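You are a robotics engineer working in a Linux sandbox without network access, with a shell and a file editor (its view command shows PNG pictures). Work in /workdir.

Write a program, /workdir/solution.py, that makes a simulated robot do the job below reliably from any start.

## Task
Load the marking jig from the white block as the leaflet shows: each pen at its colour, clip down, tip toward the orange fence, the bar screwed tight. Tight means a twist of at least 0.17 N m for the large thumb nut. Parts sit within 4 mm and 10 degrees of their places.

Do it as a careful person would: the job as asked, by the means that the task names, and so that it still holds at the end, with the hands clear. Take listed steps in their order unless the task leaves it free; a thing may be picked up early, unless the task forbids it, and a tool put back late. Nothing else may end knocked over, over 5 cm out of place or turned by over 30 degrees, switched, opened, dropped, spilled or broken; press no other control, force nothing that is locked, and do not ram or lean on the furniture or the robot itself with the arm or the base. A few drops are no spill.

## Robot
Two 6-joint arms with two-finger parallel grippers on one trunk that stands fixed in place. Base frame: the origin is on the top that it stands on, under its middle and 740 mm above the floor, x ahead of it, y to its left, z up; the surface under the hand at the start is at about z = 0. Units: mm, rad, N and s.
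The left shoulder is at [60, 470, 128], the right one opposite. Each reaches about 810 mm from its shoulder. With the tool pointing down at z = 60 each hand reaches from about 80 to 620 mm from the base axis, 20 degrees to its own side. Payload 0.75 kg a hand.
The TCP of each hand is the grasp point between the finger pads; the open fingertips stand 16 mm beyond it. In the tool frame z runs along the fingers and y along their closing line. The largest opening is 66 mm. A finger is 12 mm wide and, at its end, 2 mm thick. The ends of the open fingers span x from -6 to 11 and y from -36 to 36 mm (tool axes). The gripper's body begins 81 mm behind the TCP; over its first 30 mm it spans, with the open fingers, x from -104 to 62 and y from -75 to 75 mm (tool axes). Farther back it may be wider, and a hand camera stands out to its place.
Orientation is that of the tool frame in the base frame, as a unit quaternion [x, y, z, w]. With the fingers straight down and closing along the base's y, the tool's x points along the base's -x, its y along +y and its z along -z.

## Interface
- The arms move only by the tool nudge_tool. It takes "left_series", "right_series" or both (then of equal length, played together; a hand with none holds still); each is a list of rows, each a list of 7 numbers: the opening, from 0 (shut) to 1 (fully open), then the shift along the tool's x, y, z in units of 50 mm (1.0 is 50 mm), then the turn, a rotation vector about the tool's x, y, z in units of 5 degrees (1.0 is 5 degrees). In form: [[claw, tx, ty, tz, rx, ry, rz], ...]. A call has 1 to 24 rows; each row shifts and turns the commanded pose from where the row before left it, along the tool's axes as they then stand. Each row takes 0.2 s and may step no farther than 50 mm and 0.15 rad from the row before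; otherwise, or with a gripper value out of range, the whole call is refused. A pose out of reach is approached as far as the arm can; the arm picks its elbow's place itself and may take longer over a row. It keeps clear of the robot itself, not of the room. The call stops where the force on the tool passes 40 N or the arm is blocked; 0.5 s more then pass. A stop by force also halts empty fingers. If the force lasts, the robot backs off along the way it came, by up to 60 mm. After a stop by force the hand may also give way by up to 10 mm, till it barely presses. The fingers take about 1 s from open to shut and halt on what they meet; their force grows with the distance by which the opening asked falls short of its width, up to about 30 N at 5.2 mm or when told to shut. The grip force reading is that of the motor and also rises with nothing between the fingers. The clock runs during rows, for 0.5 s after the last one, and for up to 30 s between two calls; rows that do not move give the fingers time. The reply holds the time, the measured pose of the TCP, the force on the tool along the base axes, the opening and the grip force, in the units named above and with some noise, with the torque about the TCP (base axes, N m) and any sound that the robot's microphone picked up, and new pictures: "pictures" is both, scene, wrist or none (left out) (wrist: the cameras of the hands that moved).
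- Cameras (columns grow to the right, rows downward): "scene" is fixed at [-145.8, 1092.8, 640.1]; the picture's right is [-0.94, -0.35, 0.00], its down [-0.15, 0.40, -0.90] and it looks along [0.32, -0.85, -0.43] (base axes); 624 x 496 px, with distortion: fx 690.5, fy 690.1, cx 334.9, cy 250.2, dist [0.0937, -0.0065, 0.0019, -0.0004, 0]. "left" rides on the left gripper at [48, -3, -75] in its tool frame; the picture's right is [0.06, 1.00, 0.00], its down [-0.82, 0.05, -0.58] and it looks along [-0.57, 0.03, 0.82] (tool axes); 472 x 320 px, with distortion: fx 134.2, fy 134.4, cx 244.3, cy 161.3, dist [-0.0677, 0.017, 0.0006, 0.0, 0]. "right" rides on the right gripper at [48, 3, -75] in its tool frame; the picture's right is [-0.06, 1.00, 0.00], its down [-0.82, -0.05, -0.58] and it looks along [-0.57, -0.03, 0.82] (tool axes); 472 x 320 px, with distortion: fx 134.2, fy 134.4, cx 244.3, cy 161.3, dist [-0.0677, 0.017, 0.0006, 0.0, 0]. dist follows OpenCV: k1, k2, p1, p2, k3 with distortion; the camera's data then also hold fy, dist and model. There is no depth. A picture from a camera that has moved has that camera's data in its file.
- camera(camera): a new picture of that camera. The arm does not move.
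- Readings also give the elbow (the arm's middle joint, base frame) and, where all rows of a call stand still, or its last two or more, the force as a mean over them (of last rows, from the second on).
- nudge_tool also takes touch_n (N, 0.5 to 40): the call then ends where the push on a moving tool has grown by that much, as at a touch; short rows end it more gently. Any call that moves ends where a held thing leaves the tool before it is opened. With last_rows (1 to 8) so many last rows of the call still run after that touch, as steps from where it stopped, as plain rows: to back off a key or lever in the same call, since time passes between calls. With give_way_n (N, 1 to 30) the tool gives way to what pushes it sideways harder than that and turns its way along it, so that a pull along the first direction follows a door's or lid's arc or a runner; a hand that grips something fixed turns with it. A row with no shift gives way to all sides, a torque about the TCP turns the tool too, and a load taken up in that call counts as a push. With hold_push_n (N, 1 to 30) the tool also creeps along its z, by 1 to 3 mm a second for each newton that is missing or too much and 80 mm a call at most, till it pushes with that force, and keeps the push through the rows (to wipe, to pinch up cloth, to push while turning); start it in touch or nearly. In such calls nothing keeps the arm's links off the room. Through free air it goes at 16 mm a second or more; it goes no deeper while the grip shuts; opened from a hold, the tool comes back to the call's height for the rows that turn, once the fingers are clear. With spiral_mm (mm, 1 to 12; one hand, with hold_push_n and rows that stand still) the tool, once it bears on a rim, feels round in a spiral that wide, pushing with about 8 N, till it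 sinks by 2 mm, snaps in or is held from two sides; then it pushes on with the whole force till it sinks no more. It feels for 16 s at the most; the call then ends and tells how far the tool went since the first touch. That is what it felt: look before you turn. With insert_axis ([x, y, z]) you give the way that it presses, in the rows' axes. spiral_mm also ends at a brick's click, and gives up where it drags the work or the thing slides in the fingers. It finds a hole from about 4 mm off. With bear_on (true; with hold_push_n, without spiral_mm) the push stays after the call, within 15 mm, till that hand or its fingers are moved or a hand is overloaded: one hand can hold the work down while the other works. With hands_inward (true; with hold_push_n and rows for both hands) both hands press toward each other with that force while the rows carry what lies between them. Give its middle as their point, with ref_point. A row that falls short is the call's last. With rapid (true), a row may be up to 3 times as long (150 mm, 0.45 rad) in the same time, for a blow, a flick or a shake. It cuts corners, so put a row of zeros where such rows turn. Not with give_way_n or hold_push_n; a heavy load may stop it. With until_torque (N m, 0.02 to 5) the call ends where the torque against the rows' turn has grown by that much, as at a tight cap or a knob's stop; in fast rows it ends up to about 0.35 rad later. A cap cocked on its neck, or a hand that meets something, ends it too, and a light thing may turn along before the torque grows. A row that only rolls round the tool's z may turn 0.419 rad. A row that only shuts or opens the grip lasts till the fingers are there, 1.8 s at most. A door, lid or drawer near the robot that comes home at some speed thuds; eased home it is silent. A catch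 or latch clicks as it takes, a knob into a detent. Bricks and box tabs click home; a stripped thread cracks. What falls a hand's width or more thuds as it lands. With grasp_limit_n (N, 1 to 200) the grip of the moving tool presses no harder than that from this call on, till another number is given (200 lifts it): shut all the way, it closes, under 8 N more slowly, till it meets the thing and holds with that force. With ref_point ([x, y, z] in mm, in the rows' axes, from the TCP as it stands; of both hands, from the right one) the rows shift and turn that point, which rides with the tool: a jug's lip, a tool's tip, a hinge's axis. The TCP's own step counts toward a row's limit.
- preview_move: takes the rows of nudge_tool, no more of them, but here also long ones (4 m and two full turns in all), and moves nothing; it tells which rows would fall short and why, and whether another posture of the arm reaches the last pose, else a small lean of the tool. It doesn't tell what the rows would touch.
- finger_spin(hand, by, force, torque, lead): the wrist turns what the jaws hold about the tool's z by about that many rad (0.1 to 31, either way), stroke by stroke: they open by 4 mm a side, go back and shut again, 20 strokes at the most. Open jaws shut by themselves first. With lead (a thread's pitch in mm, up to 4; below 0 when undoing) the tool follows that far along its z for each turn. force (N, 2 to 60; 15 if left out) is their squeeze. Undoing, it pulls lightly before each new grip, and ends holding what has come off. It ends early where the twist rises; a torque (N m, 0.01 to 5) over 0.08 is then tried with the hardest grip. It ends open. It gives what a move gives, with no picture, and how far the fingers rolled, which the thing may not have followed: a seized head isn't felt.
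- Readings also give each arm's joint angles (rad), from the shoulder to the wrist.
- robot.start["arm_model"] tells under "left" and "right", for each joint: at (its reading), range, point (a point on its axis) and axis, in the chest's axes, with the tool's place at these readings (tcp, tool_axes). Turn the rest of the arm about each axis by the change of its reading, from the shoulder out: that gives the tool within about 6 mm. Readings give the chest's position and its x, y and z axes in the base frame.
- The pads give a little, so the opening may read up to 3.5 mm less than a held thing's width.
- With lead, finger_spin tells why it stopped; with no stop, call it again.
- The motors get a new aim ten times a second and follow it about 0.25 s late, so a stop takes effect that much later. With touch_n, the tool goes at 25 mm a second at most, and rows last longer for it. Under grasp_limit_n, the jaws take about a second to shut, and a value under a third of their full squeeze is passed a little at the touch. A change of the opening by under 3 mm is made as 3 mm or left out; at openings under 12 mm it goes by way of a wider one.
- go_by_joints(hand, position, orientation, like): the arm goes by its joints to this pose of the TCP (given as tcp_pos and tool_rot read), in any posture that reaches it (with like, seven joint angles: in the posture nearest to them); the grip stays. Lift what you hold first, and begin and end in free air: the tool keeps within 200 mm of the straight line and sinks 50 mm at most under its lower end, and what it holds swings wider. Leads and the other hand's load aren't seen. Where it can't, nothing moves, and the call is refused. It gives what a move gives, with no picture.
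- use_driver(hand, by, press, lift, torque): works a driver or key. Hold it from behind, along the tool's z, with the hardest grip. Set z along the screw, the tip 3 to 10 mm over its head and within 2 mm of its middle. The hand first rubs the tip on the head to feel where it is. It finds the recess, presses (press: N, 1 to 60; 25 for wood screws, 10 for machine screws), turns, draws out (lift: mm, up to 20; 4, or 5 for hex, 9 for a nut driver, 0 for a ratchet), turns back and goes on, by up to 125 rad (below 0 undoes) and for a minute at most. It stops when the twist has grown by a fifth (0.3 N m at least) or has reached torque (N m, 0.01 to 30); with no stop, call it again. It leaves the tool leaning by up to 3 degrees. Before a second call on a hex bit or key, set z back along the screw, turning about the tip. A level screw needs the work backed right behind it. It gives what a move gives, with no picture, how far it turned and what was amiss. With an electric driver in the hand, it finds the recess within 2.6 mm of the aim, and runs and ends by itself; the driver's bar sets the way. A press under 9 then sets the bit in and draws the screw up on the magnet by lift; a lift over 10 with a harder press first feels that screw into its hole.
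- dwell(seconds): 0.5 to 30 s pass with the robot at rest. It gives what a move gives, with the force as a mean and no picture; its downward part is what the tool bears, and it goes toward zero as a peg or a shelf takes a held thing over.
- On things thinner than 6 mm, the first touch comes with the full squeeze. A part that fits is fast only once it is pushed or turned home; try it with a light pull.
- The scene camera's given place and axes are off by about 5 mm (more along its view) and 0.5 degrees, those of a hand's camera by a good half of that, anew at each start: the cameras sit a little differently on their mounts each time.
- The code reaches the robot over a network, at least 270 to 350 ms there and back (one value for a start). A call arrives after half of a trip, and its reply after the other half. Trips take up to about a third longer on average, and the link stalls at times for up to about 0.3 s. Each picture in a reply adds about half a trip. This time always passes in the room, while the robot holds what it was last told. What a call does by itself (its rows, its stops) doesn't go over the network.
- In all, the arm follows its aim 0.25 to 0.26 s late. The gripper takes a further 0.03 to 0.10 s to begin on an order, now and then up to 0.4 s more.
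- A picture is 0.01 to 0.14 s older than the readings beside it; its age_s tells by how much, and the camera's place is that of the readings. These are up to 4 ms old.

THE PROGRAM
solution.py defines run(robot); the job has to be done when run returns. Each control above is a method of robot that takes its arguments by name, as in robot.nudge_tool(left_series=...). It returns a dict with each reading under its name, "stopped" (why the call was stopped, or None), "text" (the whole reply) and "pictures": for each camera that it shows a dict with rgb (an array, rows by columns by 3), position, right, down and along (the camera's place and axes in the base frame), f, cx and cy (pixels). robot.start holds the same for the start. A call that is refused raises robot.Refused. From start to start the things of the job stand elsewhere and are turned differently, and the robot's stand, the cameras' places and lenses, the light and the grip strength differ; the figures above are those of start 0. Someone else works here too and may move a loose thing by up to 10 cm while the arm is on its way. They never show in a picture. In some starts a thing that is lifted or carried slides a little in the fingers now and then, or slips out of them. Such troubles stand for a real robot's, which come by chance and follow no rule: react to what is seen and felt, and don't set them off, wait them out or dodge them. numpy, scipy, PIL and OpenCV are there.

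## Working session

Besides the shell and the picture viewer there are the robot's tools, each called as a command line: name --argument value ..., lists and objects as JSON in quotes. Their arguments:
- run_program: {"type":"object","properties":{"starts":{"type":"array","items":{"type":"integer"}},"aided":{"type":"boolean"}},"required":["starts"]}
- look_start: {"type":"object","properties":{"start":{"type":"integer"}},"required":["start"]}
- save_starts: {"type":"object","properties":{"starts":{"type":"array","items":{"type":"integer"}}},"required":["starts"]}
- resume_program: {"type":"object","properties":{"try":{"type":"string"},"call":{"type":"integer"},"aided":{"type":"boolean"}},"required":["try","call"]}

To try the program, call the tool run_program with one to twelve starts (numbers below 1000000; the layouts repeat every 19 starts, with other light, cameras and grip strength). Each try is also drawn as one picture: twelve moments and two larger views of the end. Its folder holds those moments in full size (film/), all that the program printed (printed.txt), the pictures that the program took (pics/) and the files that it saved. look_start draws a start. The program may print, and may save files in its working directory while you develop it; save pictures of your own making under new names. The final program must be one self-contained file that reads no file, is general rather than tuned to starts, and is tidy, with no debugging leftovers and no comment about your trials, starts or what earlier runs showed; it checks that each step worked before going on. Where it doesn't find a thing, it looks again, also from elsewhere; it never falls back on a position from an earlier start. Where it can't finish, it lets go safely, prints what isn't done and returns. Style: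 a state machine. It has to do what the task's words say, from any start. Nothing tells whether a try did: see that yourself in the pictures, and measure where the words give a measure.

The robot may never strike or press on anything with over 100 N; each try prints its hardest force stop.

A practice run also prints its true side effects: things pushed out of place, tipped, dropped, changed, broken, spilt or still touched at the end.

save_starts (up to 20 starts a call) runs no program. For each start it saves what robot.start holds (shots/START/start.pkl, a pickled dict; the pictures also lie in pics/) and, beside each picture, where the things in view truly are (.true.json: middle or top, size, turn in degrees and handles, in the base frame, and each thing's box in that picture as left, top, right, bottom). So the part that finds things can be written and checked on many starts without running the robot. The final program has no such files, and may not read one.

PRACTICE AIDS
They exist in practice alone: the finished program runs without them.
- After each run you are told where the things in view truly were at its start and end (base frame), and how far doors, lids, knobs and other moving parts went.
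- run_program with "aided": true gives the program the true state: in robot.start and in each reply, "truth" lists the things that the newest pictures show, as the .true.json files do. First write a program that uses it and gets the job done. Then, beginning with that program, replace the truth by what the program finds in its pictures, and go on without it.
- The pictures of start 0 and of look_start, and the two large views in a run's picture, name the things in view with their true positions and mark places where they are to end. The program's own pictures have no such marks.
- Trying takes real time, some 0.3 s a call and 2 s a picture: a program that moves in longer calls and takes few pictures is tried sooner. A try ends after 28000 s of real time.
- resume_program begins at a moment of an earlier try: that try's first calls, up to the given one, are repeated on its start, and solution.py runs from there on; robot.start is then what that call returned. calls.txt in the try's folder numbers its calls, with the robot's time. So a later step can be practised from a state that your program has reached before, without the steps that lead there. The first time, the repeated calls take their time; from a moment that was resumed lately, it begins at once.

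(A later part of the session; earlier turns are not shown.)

View /workdir/tmp/a.png

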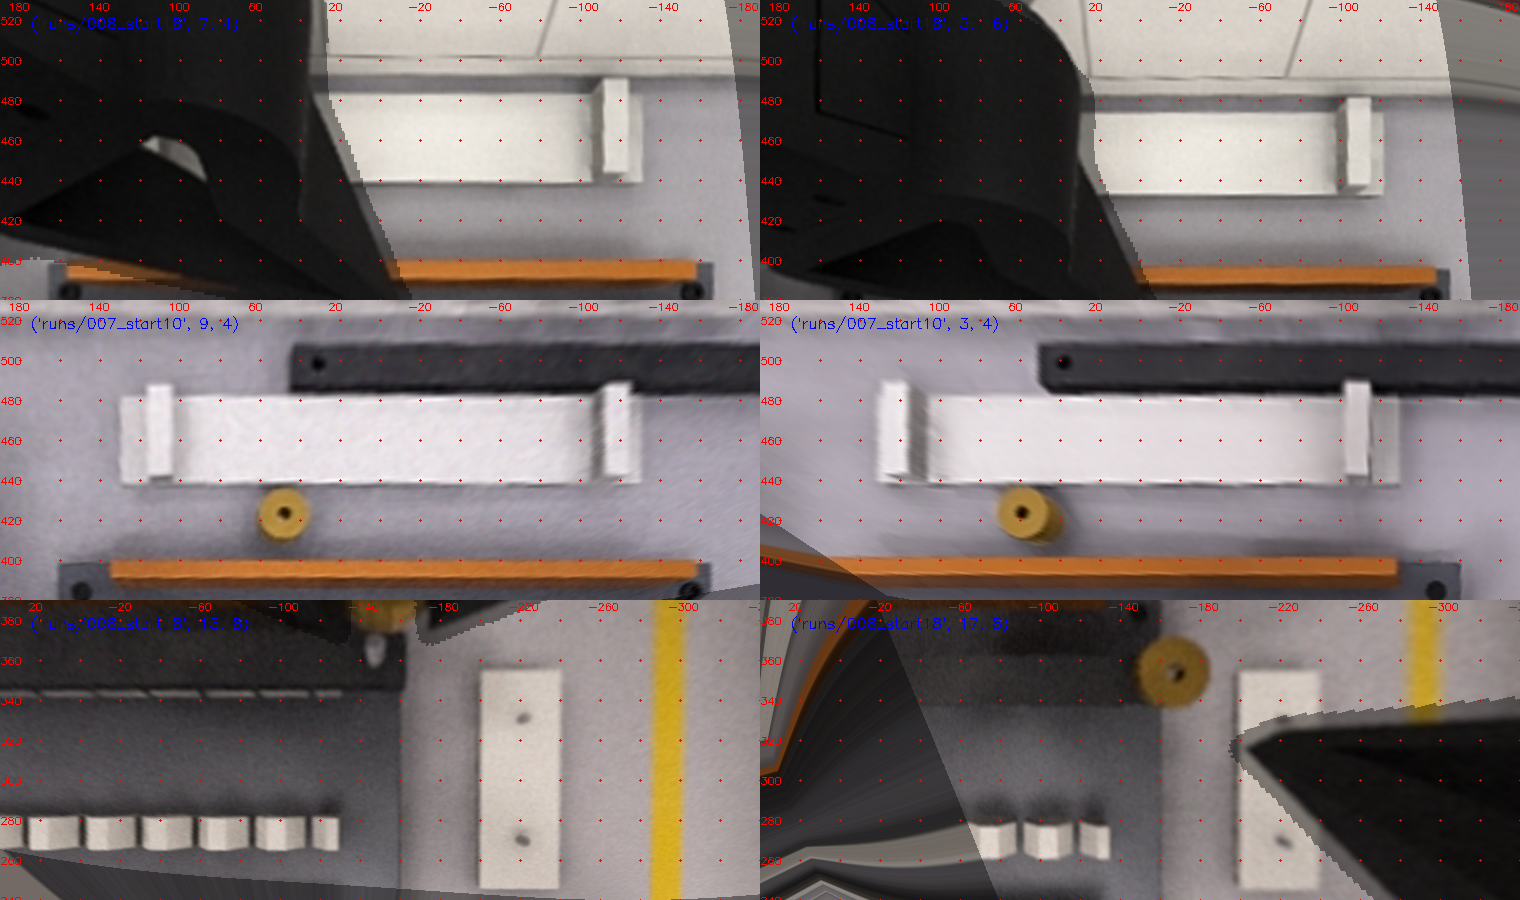

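```bash
cd /workdir && ls -la . src tmp runs | head -120 && cat build.sh && cat src/a_geometry.py
```

```text
.:
total 156
drwxr-xr-x  9 agent agent  4096 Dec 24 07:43 .
drwxr-xr-x 22 root  root   4096 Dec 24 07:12 ..
drwxr-xr-x  2 agent agent  4096 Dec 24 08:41 __pycache__
-rwxr-xr-x  1 agent agent   293 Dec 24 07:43 build.sh
-rw-r--r--  1 agent agent  1365 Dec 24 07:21 geo.py
-rw-r--r--  1 agent agent  1809 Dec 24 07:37 kin.py
-rw-r--r--  1 agent agent 45053 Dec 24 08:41 lib.py
-rw-r--r--  1 agent agent  2321 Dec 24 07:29 model.py
drwxr-xr-x  2 agent agent  4096 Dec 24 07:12 pics
drwxr-xr-x 25 agent agent  4096 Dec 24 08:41 runs
drwxr-xr-x 21 agent agent  4096 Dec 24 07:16 shots
-rw-r--r--  1 agent agent 51104 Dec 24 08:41 solution.py
drwxr-xr-x  2 agent agent  4096 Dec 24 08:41 src
drwxr-xr-x  3 agent agent  4096 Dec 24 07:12 start0
drwxr-xr-x  2 agent agent  4096 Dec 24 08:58 tmp
-rw-r--r--  1 agent agent  6737 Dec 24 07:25 vis.py

runs:
total 100
drwxr-xr-x 25 agent agent 4096 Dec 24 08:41 .
drwxr-xr-x  9 agent agent 4096 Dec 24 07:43 ..
drwxr-xr-x  3 agent agent 4096 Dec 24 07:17 002_start1
drwxr-xr-x  4 agent agent 4096 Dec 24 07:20 003_start6
drwxr-xr-x  4 agent agent 4096 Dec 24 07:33 004_start3
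drwxr-xr-x  4 agent agent 4096 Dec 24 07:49 005_start3
drwxr-xr-x  4 agent agent 4096 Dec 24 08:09 006_start3
drwxr-xr-x  4 agent agent 4096 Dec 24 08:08 006_start5
drwxr-xr-x  4 agent agent 4096 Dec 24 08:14 007_start0
drwxr-xr-x  4 agent agent 4096 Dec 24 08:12 007_start10
drwxr-xr-x  4 agent agent 4096 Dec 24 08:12 007_start12
drwxr-xr-x  4 agent agent 4096 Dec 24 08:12 007_start17
drwxr-xr-x  4 agent agent 4096 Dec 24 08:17 007_start3
drwxr-xr-x  4 agent agent 4096 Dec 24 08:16 007_start5
drwxr-xr-x  4 agent agent 4096 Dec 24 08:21 008_start14
drwxr-xr-x  4 agent agent 4096 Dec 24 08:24 008_start18
drwxr-xr-x  4 agent agent 4096 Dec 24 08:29 008_start3
drwxr-xr-x  4 agent agent 4096 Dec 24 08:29 008_start5
drwxr-xr-x  4 agent agent 4096 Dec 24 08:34 009_start18
drwxr-xr-x  4 agent agent 4096 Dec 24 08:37 010_start3
drwxr-xr-x  4 agent agent 4096 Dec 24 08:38 011_start3
drwxr-xr-x  4 agent agent 4096 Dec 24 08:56 012_start14
drwxr-xr-x  4 agent agent 4096 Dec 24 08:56 012_start2
drwxr-xr-x  4 agent agent 4096 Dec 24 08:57 012_start3
drwxr-xr-x  4 agent agent 4096 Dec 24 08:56 012_start5

src:
total 84
drwxr-xr-x 2 agent agent  4096 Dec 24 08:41 .
drwxr-xr-x 9 agent agent  4096 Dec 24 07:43 ..
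-rw-r--r-- 1 agent agent 16382 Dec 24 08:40 a_geometry.py
-rw-r--r-- 1 agent agent  6728 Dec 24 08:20 b_station.py
-rw-r--r-- 1 agent agent 19480 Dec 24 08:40 c_arm.py
-rw-r--r-- 1 agent agent  2463 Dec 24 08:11 dev.py
-rw-r--r-- 1 agent agent  2428 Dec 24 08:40 x0.py
-rw-r--r-- 1 agent agent  3883 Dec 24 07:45 x1.py
-rw-r--r-- 1 agent agent  3459 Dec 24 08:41 x2.py
-rw-r--r-- 1 agent agent  2517 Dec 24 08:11 x3.py
-rw-r--r-- 1 agent agent  2321 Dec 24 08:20 x4.py
-rw-r--r-- 1 agent agent   786 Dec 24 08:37 x5.py
-rw-r--r-- 1 agent agent   164 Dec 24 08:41 x6.py

tmp:
total 12712
drwxr-xr-x 2 agent agent    4096 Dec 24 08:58 .
drwxr-xr-x 9 agent agent    4096 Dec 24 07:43 ..
-rw-r--r-- 1 agent agent 1309293 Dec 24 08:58 a.png
-rw-r--r-- 1 agent agent 2077508 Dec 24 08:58 b.png
-rw-r--r-- 1 agent agent    1827 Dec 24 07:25 ba.py
-rw-r--r-- 1 agent agent    1457 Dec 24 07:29 c1.py
-rw-r--r-- 1 agent agent     195 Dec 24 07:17 crop.py
-rw-r--r-- 1 agent agent     626 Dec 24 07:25 f1.py
-rw-r--r-- 1 agent agent    1169 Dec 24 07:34 fi.py
-rw-r--r-- 1 agent agent    3227 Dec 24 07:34 fi2.py
-rw-r--r-- 1 agent agent    3270 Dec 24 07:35 fi3.py
-rw-r--r-- 1 agent agent     929 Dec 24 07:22 g1.py
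-rw-r--r-- 1 agent agent    1552 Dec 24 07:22 k1.py
-rw-r--r-- 1 agent agent    1031 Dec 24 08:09 lag.py
-rw-r--r-- 1 agent agent    1231 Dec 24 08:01 lk.py
-rw-r--r-- 1 agent agent    1178 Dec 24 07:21 m1.py
-rw-r--r-- 1 agent agent     629 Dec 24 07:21 mont.py
-rw-r--r-- 1 agent agent    1320 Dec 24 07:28 par.pkl
-rw-r--r-- 1 agent agent    1076 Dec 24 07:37 r1.py
-rw-r--r-- 1 agent agent     791 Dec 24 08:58 rect.py
-rw-r--r-- 1 agent agent     699 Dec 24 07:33 s1.py
-rw-r--r-- 1 agent agent     511 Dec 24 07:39 s2.py
-rw-r--r-- 1 agent agent    1224 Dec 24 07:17 sheet.py
-rw-r--r-- 1 agent agent 2990819 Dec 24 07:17 sheet0.png
-rw-r--r-- 1 agent agent 2990389 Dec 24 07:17 sheet12.png
-rw-r--r-- 1 agent agent  527908 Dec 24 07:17 sheet18.png
-rw-r--r-- 1 agent agent 2997076 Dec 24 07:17 sheet6.png
-rw-r--r-- 1 agent agent     817 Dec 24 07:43 t1.py
-rw-r--r-- 1 agent agent     679 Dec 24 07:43 t2.py
-rw-r--r-- 1 agent agent     799 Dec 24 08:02 t3.py
-rw-r--r-- 1 agent agent     684 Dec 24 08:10 t4.py
-rw-r--r-- 1 agent agent     197 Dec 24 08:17 t5.py
-rw-r--r-- 1 agent agent    1332 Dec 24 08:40 t6.py
#!/bin/bash
# build.sh <last part>: lib.py for offline work, solution.py for the robot
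cd /workdir
cat src/a_*.py src/b_*.py src/c_*.py $(ls src/d_*.py src/e_*.py src/f_*.py 2>/dev/null) src/dev.py > lib.py
[ -n "$1" ] && cat lib.py "$@" > solution.py
python3 -m py_compile lib.py solution.py
"""Loads the marking jig: ten pens from the white block, then the clamp bar, then the two nuts.

All places are in the station frame, which is fixed to the jig: x runs from the colour strip to the
orange fence, y towards the white block, z up from the table. Each hand finds that frame with its
own camera by matching the edges of a solid model. Units are mm, rad, N and s.
"""
import copy

import cv2
import numpy as np
from scipy.ndimage import gaussian_filter1d
from scipy.spatial.transform import Rotation

X, Y, Z = np.eye(3)
DEG = np.pi / 180


class Trouble(Exception):
    """A step did not work out."""


# ----------------------------------------------------------------------------- geometry

def unit(v):
    v = np.asarray(v, float)
    return v / np.maximum(np.linalg.norm(v, axis=-1, keepdims=True), 1e-12)


def turn(vector):
    """Rotation matrix of a rotation vector."""
    return cv2.Rodrigues(np.asarray(vector, float))[0]


def heading(angle):
    return np.array([np.cos(angle), np.sin(angle), 0.0])


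def wrap(angle, period=2 * np.pi):
    return (angle + period / 2) % period - period / 2


def spread(shift, angle):
    """Covariance of a pose from the deviations of its place (mm) and its turn (degrees)."""
    return np.diag(np.r_[np.ones(3) * shift, np.ones(3) * angle * DEG] ** 2)


class Pose:
    """A frame: its origin p and its axes, the columns of R."""

    def __init__(self, p, R=np.eye(3)):
        self.p = np.array(p, float)
        self.R = np.array(R, float)

    @staticmethod
    def from_axes(p, x, z):
        """The frame with this z axis whose x axis lies nearest to x."""
        z = unit(z)
        y = unit(np.cross(z, x))
        return Pose(p, np.array([np.cross(y, z), y, z]).T)

    def __matmul__(self, other):
        return Pose(self.p + self.R @ other.p, self.R @ other.R)

    def inverse(self):
        return Pose(-self.R.T @ self.p, self.R.T)

    def outer(self, points):
        return np.asarray(points, float) @ self.R.T + self.p

    def inner(self, points):
        return (np.asarray(points, float) - self.p) @ self.R

    def moved(self, shift):
        return Pose(self.p + shift, self.R)

    def nudged(self, step):
        """Shifted by step[:3] and turned about its own origin by step[3:], in the outer axes."""
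        return Pose(self.p + step[:3], turn(step[3:]) @ self.R)

    def minus(self, other):
        """The step that nudges the other pose onto this one."""
        return np.r_[self.p - other.p, Rotation.from_matrix(self.R @ other.R.T).as_rotvec()]


class Camera:
    """One picture with its lens, its pose and a mask of the pixels that are not hidden."""

    def __init__(self, picture):
        u, _, v = np.linalg.svd(np.array([picture[k] for k in ("right", "down", "along")], float).T)
        self.pose = Pose(picture["position"], u @ v)
        self.focal = np.array([picture["f"], picture["fy"]], float)
        self.centre = np.array([picture["cx"], picture["cy"]], float)
        self.dist = np.array(picture["dist"], float)
        self.rgb = np.asarray(picture["rgb"], np.float32)
        self.mask = np.ones(self.rgb.shape[:2], np.float32)

    def at(self, pose):
        other = copy.copy(self)
        other.pose = pose
        return other

    def distort(self, xy):
        k1, k2, p1, p2, k3 = self.dist
        x, y = xy[..., 0], xy[..., 1]
        r2 = x * x + y * y
        gain = 1 + r2 * (k1 + r2 * (k2 + r2 * k3))
        return np.stack([x * gain + 2 * p1 * x * y + p2 * (r2 + 2 * x * x),
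                         y * gain + p1 * (r2 + 2 * y * y) + 2 * p2 * x * y], -1)

    def project(self, points):
        local = self.pose.inner(points)
        depth = np.maximum(local[..., 2:], np.linalg.norm(local[..., :2], axis=-1, keepdims=True) / 3 + 1e-6)
        return self.distort(local[..., :2] / depth) * self.focal + self.centre

    def rays(self, pixels):
        seen = (np.asarray(pixels, float) - self.centre) / self.focal
        xy = seen.copy()
        for _ in range(25):
            xy += 0.6 * (seen - self.distort(xy))
        return unit(np.concatenate([xy, np.ones_like(xy[..., :1])], -1) @ self.pose.R.T)

    def on_level(self, pixels, z):
        rays = self.rays(pixels)
        return self.pose.p + rays * (z - self.pose.p[2]) / rays[..., 2:]

    def read(self, pixels):
        """Colours at these pixels, and for each 1 where it is in plain view, else 0."""
        pixels = np.asarray(pixels, np.float32)
        shape = pixels.shape[:-1]
        grid = np.clip(pixels, -9, 9999).reshape(-1, shape[-1], 2)
        colours = cv2.remap(self.rgb, grid, None, cv2.INTER_CUBIC, borderMode=cv2.BORDER_REPLICATE)
        return colours.reshape(shape + (3,)), cv2.remap(self.mask, grid, None, cv2.INTER_NEAREST).reshape(shape)

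    def hide(self, outline, margin=4):
        """Masks the inside of a closed outline in space."""
        outline = np.asarray(outline, float)
        share = np.linspace(0, 1, 8, endpoint=False)[:, None]
        points = outline[:, None] + share * (np.roll(outline, -1, 0) - outline)[:, None]
        polygon = [self.project(points.reshape(-1, 3)).round().astype(np.int32)]
        self.mask = self.mask.copy()
        cv2.fillPoly(self.mask, polygon, 0)
        cv2.polylines(self.mask, polygon, True, 0, 2 * margin)


# ----------------------------------------------------------------------------- solid models

PAINT = dict(table=(205, 198, 203), plate=(112, 108, 120), white=(250, 243, 238), orange=(225, 120, 45),
             blue=(50, 80, 180), red=(205, 45, 55), green=(45, 140, 70), black=(50, 47, 50),
             grey=(200, 195, 205), steel=(150, 145, 152), brass=(190, 135, 50), bar=(70, 66, 70))


class Prism:
    """A convex polygon swept along a vector. Its edges are "all", "top" (the far face's) or "none"."""

    def __init__(self, base, sweep, paint, edges="all"):
        near = np.array(base, float)
        far, following = near + sweep, np.roll(near, -1, 0)
        self.paint = np.array(PAINT[paint], float)
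        self.corners = np.vstack([near, far])
        normals = unit(np.vstack([np.cross(following - near, sweep), [sweep, sweep]]))
        anchors = np.vstack([near, near[:1], far[:1]])
        self.normals = normals * np.sign(((anchors - self.corners.mean(0)) * normals).sum(1))[:, None]
        self.offsets = (self.normals * anchors).sum(1)
        lines = np.concatenate([np.stack(ends, 1) for ends in
                                ((far, following + sweep), (near, following), (near, far))])
        self.edges = lines[:dict(all=len(lines), top=len(near), none=0)[edges]]

    def placed(self, pose):
        other = copy.copy(self)
        other.corners, other.edges = pose.outer(self.corners), pose.outer(self.edges)
        other.normals = self.normals @ pose.R.T
        other.offsets = self.offsets + other.normals @ pose.p
        return other


def box(xs, ys, zs, paint, edges="all"):
    base = [(xs[i], ys[j], zs[0]) for i, j in ((0, 0), (1, 0), (1, 1), (0, 1))]
    return Prism(base, Z * (zs[1] - zs[0]), paint, edges)


def post(x, y, radius, zs, paint, edges="all", sides=12):
    radius *= 2 / (1 + np.cos(np.pi / sides))
    base = [(x, y, zs[0]) + radius * heading(2 * np.pi * i / sides) for i in range(sides)]
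    return Prism(base, Z * (zs[1] - zs[0]), paint, edges)


class Edges:
    """Points on edges as a camera should see them, with the change of colour across each."""

    def __init__(self, camera, points, directions, contrast=None):
        self.camera, self.points, self.contrast = camera, points, contrast
        self.pixels = camera.project(points)
        self.along = unit(camera.project(points + 0.1 * unit(directions)) - self.pixels)
        self.across = self.along[:, ::-1] * (-1, 1)

    def subset(self, keep):
        other = copy.copy(self)
        for name in ("points", "pixels", "along", "across", "contrast"):
            setattr(other, name, getattr(self, name)[keep])
        return other

    def slopes(self, pivot):
        """How far each edge moves across itself as all points shift and turn about the pivot."""
        gradient = np.stack([((self.camera.project(self.points + 0.05 * axis) - self.pixels) * self.across).sum(1)
                             for axis in (X, Y, Z)], 1) / 0.05
        return np.c_[gradient, np.cross(self.points - pivot, gradient)]

    def responses(self, reach):
        """Offsets across the edges, half a pixel apart, and how well the picture steps there."""
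        offsets = np.arange(-reach, reach + 0.1, 0.5)
        line = self.pixels[:, None] + offsets[:, None] * self.across[:, None]
        reads = [self.camera.read(line + k * self.along[:, None]) for k in (-1, 0, 1)]
        steps = gaussian_filter1d(sum(r[0] for r in reads) / 3, 1.2, axis=1, order=1, mode="nearest") * 2
        return offsets, (steps * unit(self.contrast)[:, None]).sum(2) / np.sqrt(3) * reads[1][1]


class Solids:
    """Prisms that hide one another; only those of `subject` give edges."""

    def __init__(self, subject, others=()):
        prisms = list(subject) + list(others)
        counts = [len(p.normals) for p in prisms]
        self.normals = np.vstack([p.normals for p in prisms]).astype(np.float32)
        self.offsets = np.concatenate([p.offsets for p in prisms]).astype(np.float32)
        self.first = np.cumsum([0] + counts[:-1])
        self.owner = np.repeat(np.arange(len(prisms)), counts)
        self.low, self.high = (np.array([end(p.corners, 0) for p in prisms]) for end in (np.min, np.max))
        shade = np.interp(self.normals[:, 2], [-1, 0, 0.7, 1], [0.4, 0.6, 0.88, 1])
        self.colours = np.array([p.paint for p in prisms])[self.owner] * shade[:, None]
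        self.lines = np.concatenate([p.edges for p in subject])
        self.line_owner = np.repeat(np.arange(len(subject)), [len(p.edges) for p in subject])

    def cast(self, origin, rays):
        """For each ray the distance to the first prism, that prism and the face it meets."""
        slant = rays.astype(np.float32) @ self.normals.T
        slant[np.abs(slant) < 1e-7] = 1e-7
        reach = (self.offsets - self.normals @ origin.astype(np.float32)) / slant
        entries = np.where(slant < 0, reach, -1e9)
        enter = np.maximum.reduceat(entries, self.first, 1)
        leave = np.minimum.reduceat(np.where(slant > 0, reach, 1e9), self.first, 1)
        enter = np.where((enter <= leave) & (enter > 0), enter, 1e9)
        prism = enter.argmin(1)
        return enter.min(1), prism, np.where(self.owner == prism[:, None], entries, -2e9).argmax(1)

    def clearance(self, points):
        """A lower bound of each point's distance from the prisms, 30 at most; below 0 inside one."""
        near = ((points.min(0) < self.high + 30) & (points.max(0) > self.low - 30)).all(1)[self.owner]
        first = np.flatnonzero(np.diff(self.owner[near], prepend=-1))
        heights = self.normals[near] @ points.T.astype(np.float32) - self.offsets[near, None]
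        return np.maximum.reduceat(heights, first).min(0, initial=30)

    def edges(self, camera, gap):
        """The visible edges that stand out, sampled about `gap` pixels apart."""
        eye = camera.pose.p
        starts, spans = self.lines[:, 0], self.lines[:, 1] - self.lines[:, 0]
        ranges = np.maximum(np.linalg.norm(starts + spans / 2 - eye, axis=1), 30)
        counts = np.minimum(np.linalg.norm(spans, axis=1) * camera.focal[0] / ranges / gap + 0.7, 80).astype(int)
        line = np.repeat(np.arange(len(counts)), counts)
        share = (np.arange(len(line)) - np.repeat(np.cumsum(counts) - counts, counts) + 0.5) / counts[line]
        points = starts[line] + share[:, None] * spans[line]
        pixels = camera.project(points)
        keep = (camera.read(pixels)[1] > 0) & (np.abs(pixels / camera.mask.shape[::-1] - 0.5) < 0.488).all(1)
        line, points = line[keep], points[keep]
        edges = Edges(camera, points, spans[line])
        ranges = np.linalg.norm(points - eye, axis=1)
        hits = [self.cast(eye, camera.rays(edges.pixels + k * edges.across)) for k in (-1.3, -0.15, 0.15, 1.3)]
        own = [(prism == self.line_owner[line]) & (np.abs(far - ranges) < 3) for far, prism, _ in hits[1:3]]
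        unhidden = np.minimum(hits[1][0], hits[2][0]) > ranges - 3
        colours = [self.colours[face] for _, _, face in hits]
        edges.contrast = colours[2] - colours[1]
        size = np.linalg.norm(edges.contrast, axis=1) / np.sqrt(3)
        even = np.maximum(np.abs(colours[0] - colours[1]), np.abs(colours[3] - colours[2])).max(1) < 0.4 * size
        return edges.subset((own[0] | own[1]) & unhidden & even & (size > 28)
                            & (np.maximum(hits[0][0], hits[3][0]) < 1e8))


class Match:
    """Finds the rigid step that lays model edges on a picture's edges.

    `sample(step, gap)` gives the edges after a step and the pivot that they turn about. The result is
    `step` with its covariance `cov`, the number of edge points `count` and the share `good` that fit.
    """

    def __init__(self, sample, prior, reach=0):
        self.step, self.cov, self.count, self.good = np.zeros(6), prior, 0, 0.0
        self.prior = prior
        if reach:
            self.search(*sample(self.step, 7), reach)
        for width in (3, 1.5, 1):
            self.refine(*sample(self.step, 4), width)

    def search(self, edges, pivot, reach):
        """Random search over the prior, narrowing from blurred to sharp responses."""
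        if len(edges.points) < 8:
            return
        slopes = edges.slopes(pivot)
        offsets, responses = edges.responses(reach)
        responses = np.clip(responses / 12, 0, 1)
        chance, cov = np.random.default_rng(0), self.prior
        for blur in (6, 4, 2.6, 1.6):
            ridges = (gaussian_filter1d(responses, blur, axis=1, mode="constant")
                      - 0.7 * gaussian_filter1d(responses, 3 * blur, axis=1, mode="constant"))
            steps = np.vstack([self.step, self.step + chance.normal(size=(3000, 6)) @ np.linalg.cholesky(cov).T])
            columns = np.clip(((steps @ slopes.T + reach) * 2).round().astype(int), 0, len(offsets) - 1)
            best = steps[np.argsort(-ridges[np.arange(len(slopes)), columns].mean(1))[:25]]
            self.step, cov = best[0], np.cov(best.T) + 1e-3 * self.prior

    def refine(self, edges, pivot, width):
        """Robust least squares on the strongest response near each edge point."""
        self.count, self.good = len(edges.points), 0.0
        if self.count < 8:
            return
        slopes = edges.slopes(pivot)
        offsets, responses = edges.responses(7)
        inner = responses[:, 1:-1]
        peaks = np.sqrt(np.abs(inner)) * ((inner >= responses[:, :-2]) & (inner > responses[:, 2:]) & (inner > 3.5))
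        rows, stiffness, step = np.arange(self.count), np.linalg.inv(self.prior), np.zeros(6)
        for _ in range(5):
            scores = peaks * np.exp(-0.5 * ((offsets[1:-1] - (slopes @ step)[:, None]) / width) ** 2)
            k = scores.argmax(1) + 1
            a, b, c = responses[rows, k - 1], responses[rows, k], responses[rows, k + 1]
            misses = offsets[k] + 0.25 * (a - c) / np.minimum(a - 2 * b + c, -1e-6) - slopes @ step
            weights = 4 * (scores.max(1) > 0) * np.clip(b / 15, 0, 1) / (1 + (misses / (0.35 * width)) ** 2)
            self.cov = np.linalg.inv((slopes.T * weights) @ slopes + stiffness)
            step += self.cov @ ((slopes.T * weights) @ misses - stiffness @ (self.step + step))
        self.step = self.step + step
        self.edges, self.fits = edges, (np.abs(misses) < 0.7) & (weights > 0)
        self.good = self.fits.mean()


def locate_camera(camera, sample, prior, reach):
    """Corrects the camera's pose by the edges that `sample(camera, gap)` gives."""
    def view(step, gap):
        seen = camera.at(camera.pose.nudged(-step))
        return sample(seen, gap), seen.pose.p

    match = Match(view, prior, reach)
    return camera.at(camera.pose.nudged(-match.step)), match


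def locate_thing(camera, shape, pose, others, prior, reach):
    """Corrects the pose of a thing of this shape that lies among other prisms."""
    def view(step, gap):
        place = pose.nudged(step)
        return Solids([p.placed(place) for p in shape], others).edges(camera, gap * 0.6), place.p

    match = Match(view, prior, reach)
    return pose.nudged(match.step), match
```

```bash
cd /workdir && cat src/b_station.py
```

```text
# ----------------------------------------------------------------------------- the station

PLATE_TOP = 11.8
SLOT_Y = 117.0 - 26.0 * np.arange(10)
STRIP_X = 220.2
WALL_X, FENCE_X = 239.1, 384.3
STUDS = {"left": np.array([347.1, 147.0, 0]), "right": np.array([347.1, -147.0, 0])}
STUD_SHOULDER, STUD_TOP = 34.0, 58.0
BLOCK_TOP = 47.6
HOLES = [np.array([261.0 + 42 * column, y, 0]) for y in (231.0, 279.0) for column in range(5)]
PEN_RADIUS, PEN_HALF = 5.7, 70.0
PEN_STANDING_Z, PEN_LYING_Z = 76.0, 28.2


def fixtures():
    """The table, the jig and the block."""
    parts = [box((-300, 900), (-900, 560), (-5, 0), "table", "none"),
             box((209.7, 396.7), (-159.5, 159.5), (0, PLATE_TOP), "plate"),
             box((233.3, WALL_X), (-130.5, 130.5), (PLATE_TOP, 29.2), "white"),
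             box((FENCE_X, 392.2), (-130.5, 130.5), (PLATE_TOP, 34), "orange"),
             box((211, 229.5), (-130.3, 130.3), (PLATE_TOP, PLATE_TOP + 0.2), "white", "top"),
             box((235.1, 455.2), (209.8, 300.1), (0, BLOCK_TOP), "white")]
    tooth = np.array([(-11, PLATE_TOP), (-11, 22.1), (-4.1, 29.1), (4.1, 29.1), (11, 22.1), (11, PLATE_TOP)])
    half_tooth = np.vstack([tooth[:3], [(0.9, 29.1), (0.9, PLATE_TOP)]])
    outlines = [tooth + (y - 13, 0) for y in SLOT_Y[:-1]]
    outlines += [(half_tooth + (130, 0)) * (side, 1) for side in (1, -1)]
    for near, far in ((269.2, 283.2), (341.0, 353.1)):
        parts += [Prism([(near, y, z) for y, z in outline], X * (far - near), "white") for outline in outlines]
    for x, y, _ in STUDS.values():
        parts.append(post(x, y, 6.8, (PLATE_TOP, STUD_SHOULDER), "steel"))
        parts.append(post(x, y, 3, (STUD_SHOULDER, STUD_TOP), "steel", "none", 8))
        parts += [post(screw, np.sign(y) * 148, 4.9, (PLATE_TOP, 14), "black", sides=10) for screw in (225.2, 382.1)]
    return parts


def pen_shape(colour):
    """A pen about its middle, with z towards its tip and x towards its clip."""
    return [post(0, 0, PEN_RADIUS, (-58.7, 55), colour), post(0, 0, 3, (-PEN_HALF, -58.7), "steel", "none", 6),
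            post(0, 0, 3, (55, PEN_HALF), "steel", "none", 6)]


def standing(hole, clip):
    """Pose of a pen that stands in this hole with its clip at this heading."""
    return Pose.from_axes(HOLES[hole] + Z * PEN_STANDING_Z, heading(clip), -Z)


def lying(slot):
    """Pose of a pen that lies in this slot as the leaflet shows."""
    return Pose.from_axes((FENCE_X - PEN_HALF - 2.3, SLOT_Y[slot], PEN_LYING_Z), -Z, X)


def balanced(camera):
    """The camera's colours with the cast taken out, so that the table comes out at 1."""
    bright = camera.rgb[camera.mask > 0]
    bright = bright[bright.sum(1) >= np.percentile(bright.sum(1), 55)]
    return np.median(bright, 0)


def tints(colours):
    """How strongly each balanced colour is orange, blue, red or green, from 0 to 1."""
    r, g, b = np.moveaxis(colours / (colours.max(-1, keepdims=True) + 0.08), -1, 0)
    return {name: np.clip(value, 0, 1) for name, value in dict(
        orange=np.minimum((g - b - 0.08) * 8, (r - g - 0.2) * 8), blue=(b - np.maximum(r, g) - 0.15) * 6,
        red=np.minimum((r - g - 0.3) * 6, (b - g + 0.16) * 12), green=(g - np.maximum(r, b) - 0.12) * 6).items()}


def rough_station(camera):
    """Pose of the station as this camera has it, by the fence, the dark plate and the coloured strip."""
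    cell, middle = 4.0, np.array([305.0, 0, 20])
    steps = np.arange(-110, 111) * cell
    grid = np.stack(np.meshgrid(steps, steps, [0.0], indexing="ij"), -1)[:, :, 0]
    patch = np.s_[68:153, 68:153]
    x, y, _ = np.moveaxis(grid[patch] + middle, -1, 0)
    wanted = [(abs(x - 388) < 8) & (abs(y) < 130), (abs(x - STRIP_X) < 10) & (abs(y) < 130),
              (abs(x - 312) < 24) & (abs(y) < 155) | (abs(x - 254) < 10) & (abs(y) < 155)]
    wanted = [(w / w.sum()).astype(np.float32) for w in wanted]
    white, best = balanced(camera), (-1.0, None)
    for yaw in np.arange(-32, 33, 4) * DEG:
        frame = Pose(middle, turn(Z * yaw))
        colours, visible = camera.read(camera.project(frame.outer(grid)))
        tint = tints(colours / white)
        shade = (colours / white).mean(-1)
        found = [2 * tint["orange"], 1.5 * (tint["blue"] + tint["red"] + tint["green"]),
                 0.5 * ((shade < 0.75) & (shade > 0.15))]
        score = sum(cv2.matchTemplate((f * visible).astype(np.float32), w, cv2.TM_CCORR) for f, w in zip(found, wanted))
        i, j = np.unravel_index(score.argmax(), score.shape)
        if score[i, j] > best[0]:
            best = score[i, j], frame @ Pose(np.array([i - 68, j - 68, 0]) * cell - middle)
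    return best[1]


class Station:
    """What is known of the things at the station."""

    def __init__(self):
        self.fixtures = fixtures()
        self.strip = [None] * len(SLOT_Y)       # colour that each slot asks for
        self.stock = {}                         # hole -> colour of the pen in it
        self.clips = {}                         # hole -> heading of that pen's clip
        self.loaded = set()                     # slots that hold a pen

    def prisms(self):
        parts = list(self.fixtures)
        for y, colour in zip(SLOT_Y, self.strip):
            if colour:
                parts.append(box((STRIP_X - 6.8, STRIP_X + 6.8), (y - 9.8, y + 9.8), (PLATE_TOP, PLATE_TOP + 0.3),
                                 colour, "top"))
        for hole, colour in self.stock.items():
            parts += [p.placed(standing(hole, 0)) for p in pen_shape(colour)]
        for slot in self.loaded:
            parts += [p.placed(lying(slot)) for p in pen_shape(self.strip[slot])]
        return parts

    def obstacles(self):
        """All that a hand must keep off, with generous room for the leaflet's easel."""
        easel = Prism([(466, -340, 0), (670, -340, 280), (800, -340, 0)], Y * 640, "white")
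        return self.prisms() + [easel]

    def locate(self, camera, prior, reach):
        return locate_camera(camera, Solids(self.prisms()).edges, prior, reach)

    def find(self, camera):
        """Locates a camera that knows nothing of where the station stands."""
        camera = camera.at(rough_station(camera).inverse() @ camera.pose)
        orbit = np.eye(6)
        orbit[:3, 3:] = np.cross(np.eye(3), camera.pose.p - (305, 0, 20)).T
        fits = []
        for shift in (0, 20, -20, 40, -40):     # the teeth repeat, so a fit may be a slot off
            seen = camera.at(camera.pose.moved(Y * shift))
            for prior in (spread(7, 3), spread(3, 1.5)):
                seen, match = self.locate(seen, orbit @ prior @ orbit.T, 24)
            fits.append((seen, match))
        return max(fits, key=lambda fit: fit[1].good * fit[1].count ** 0.25)
```

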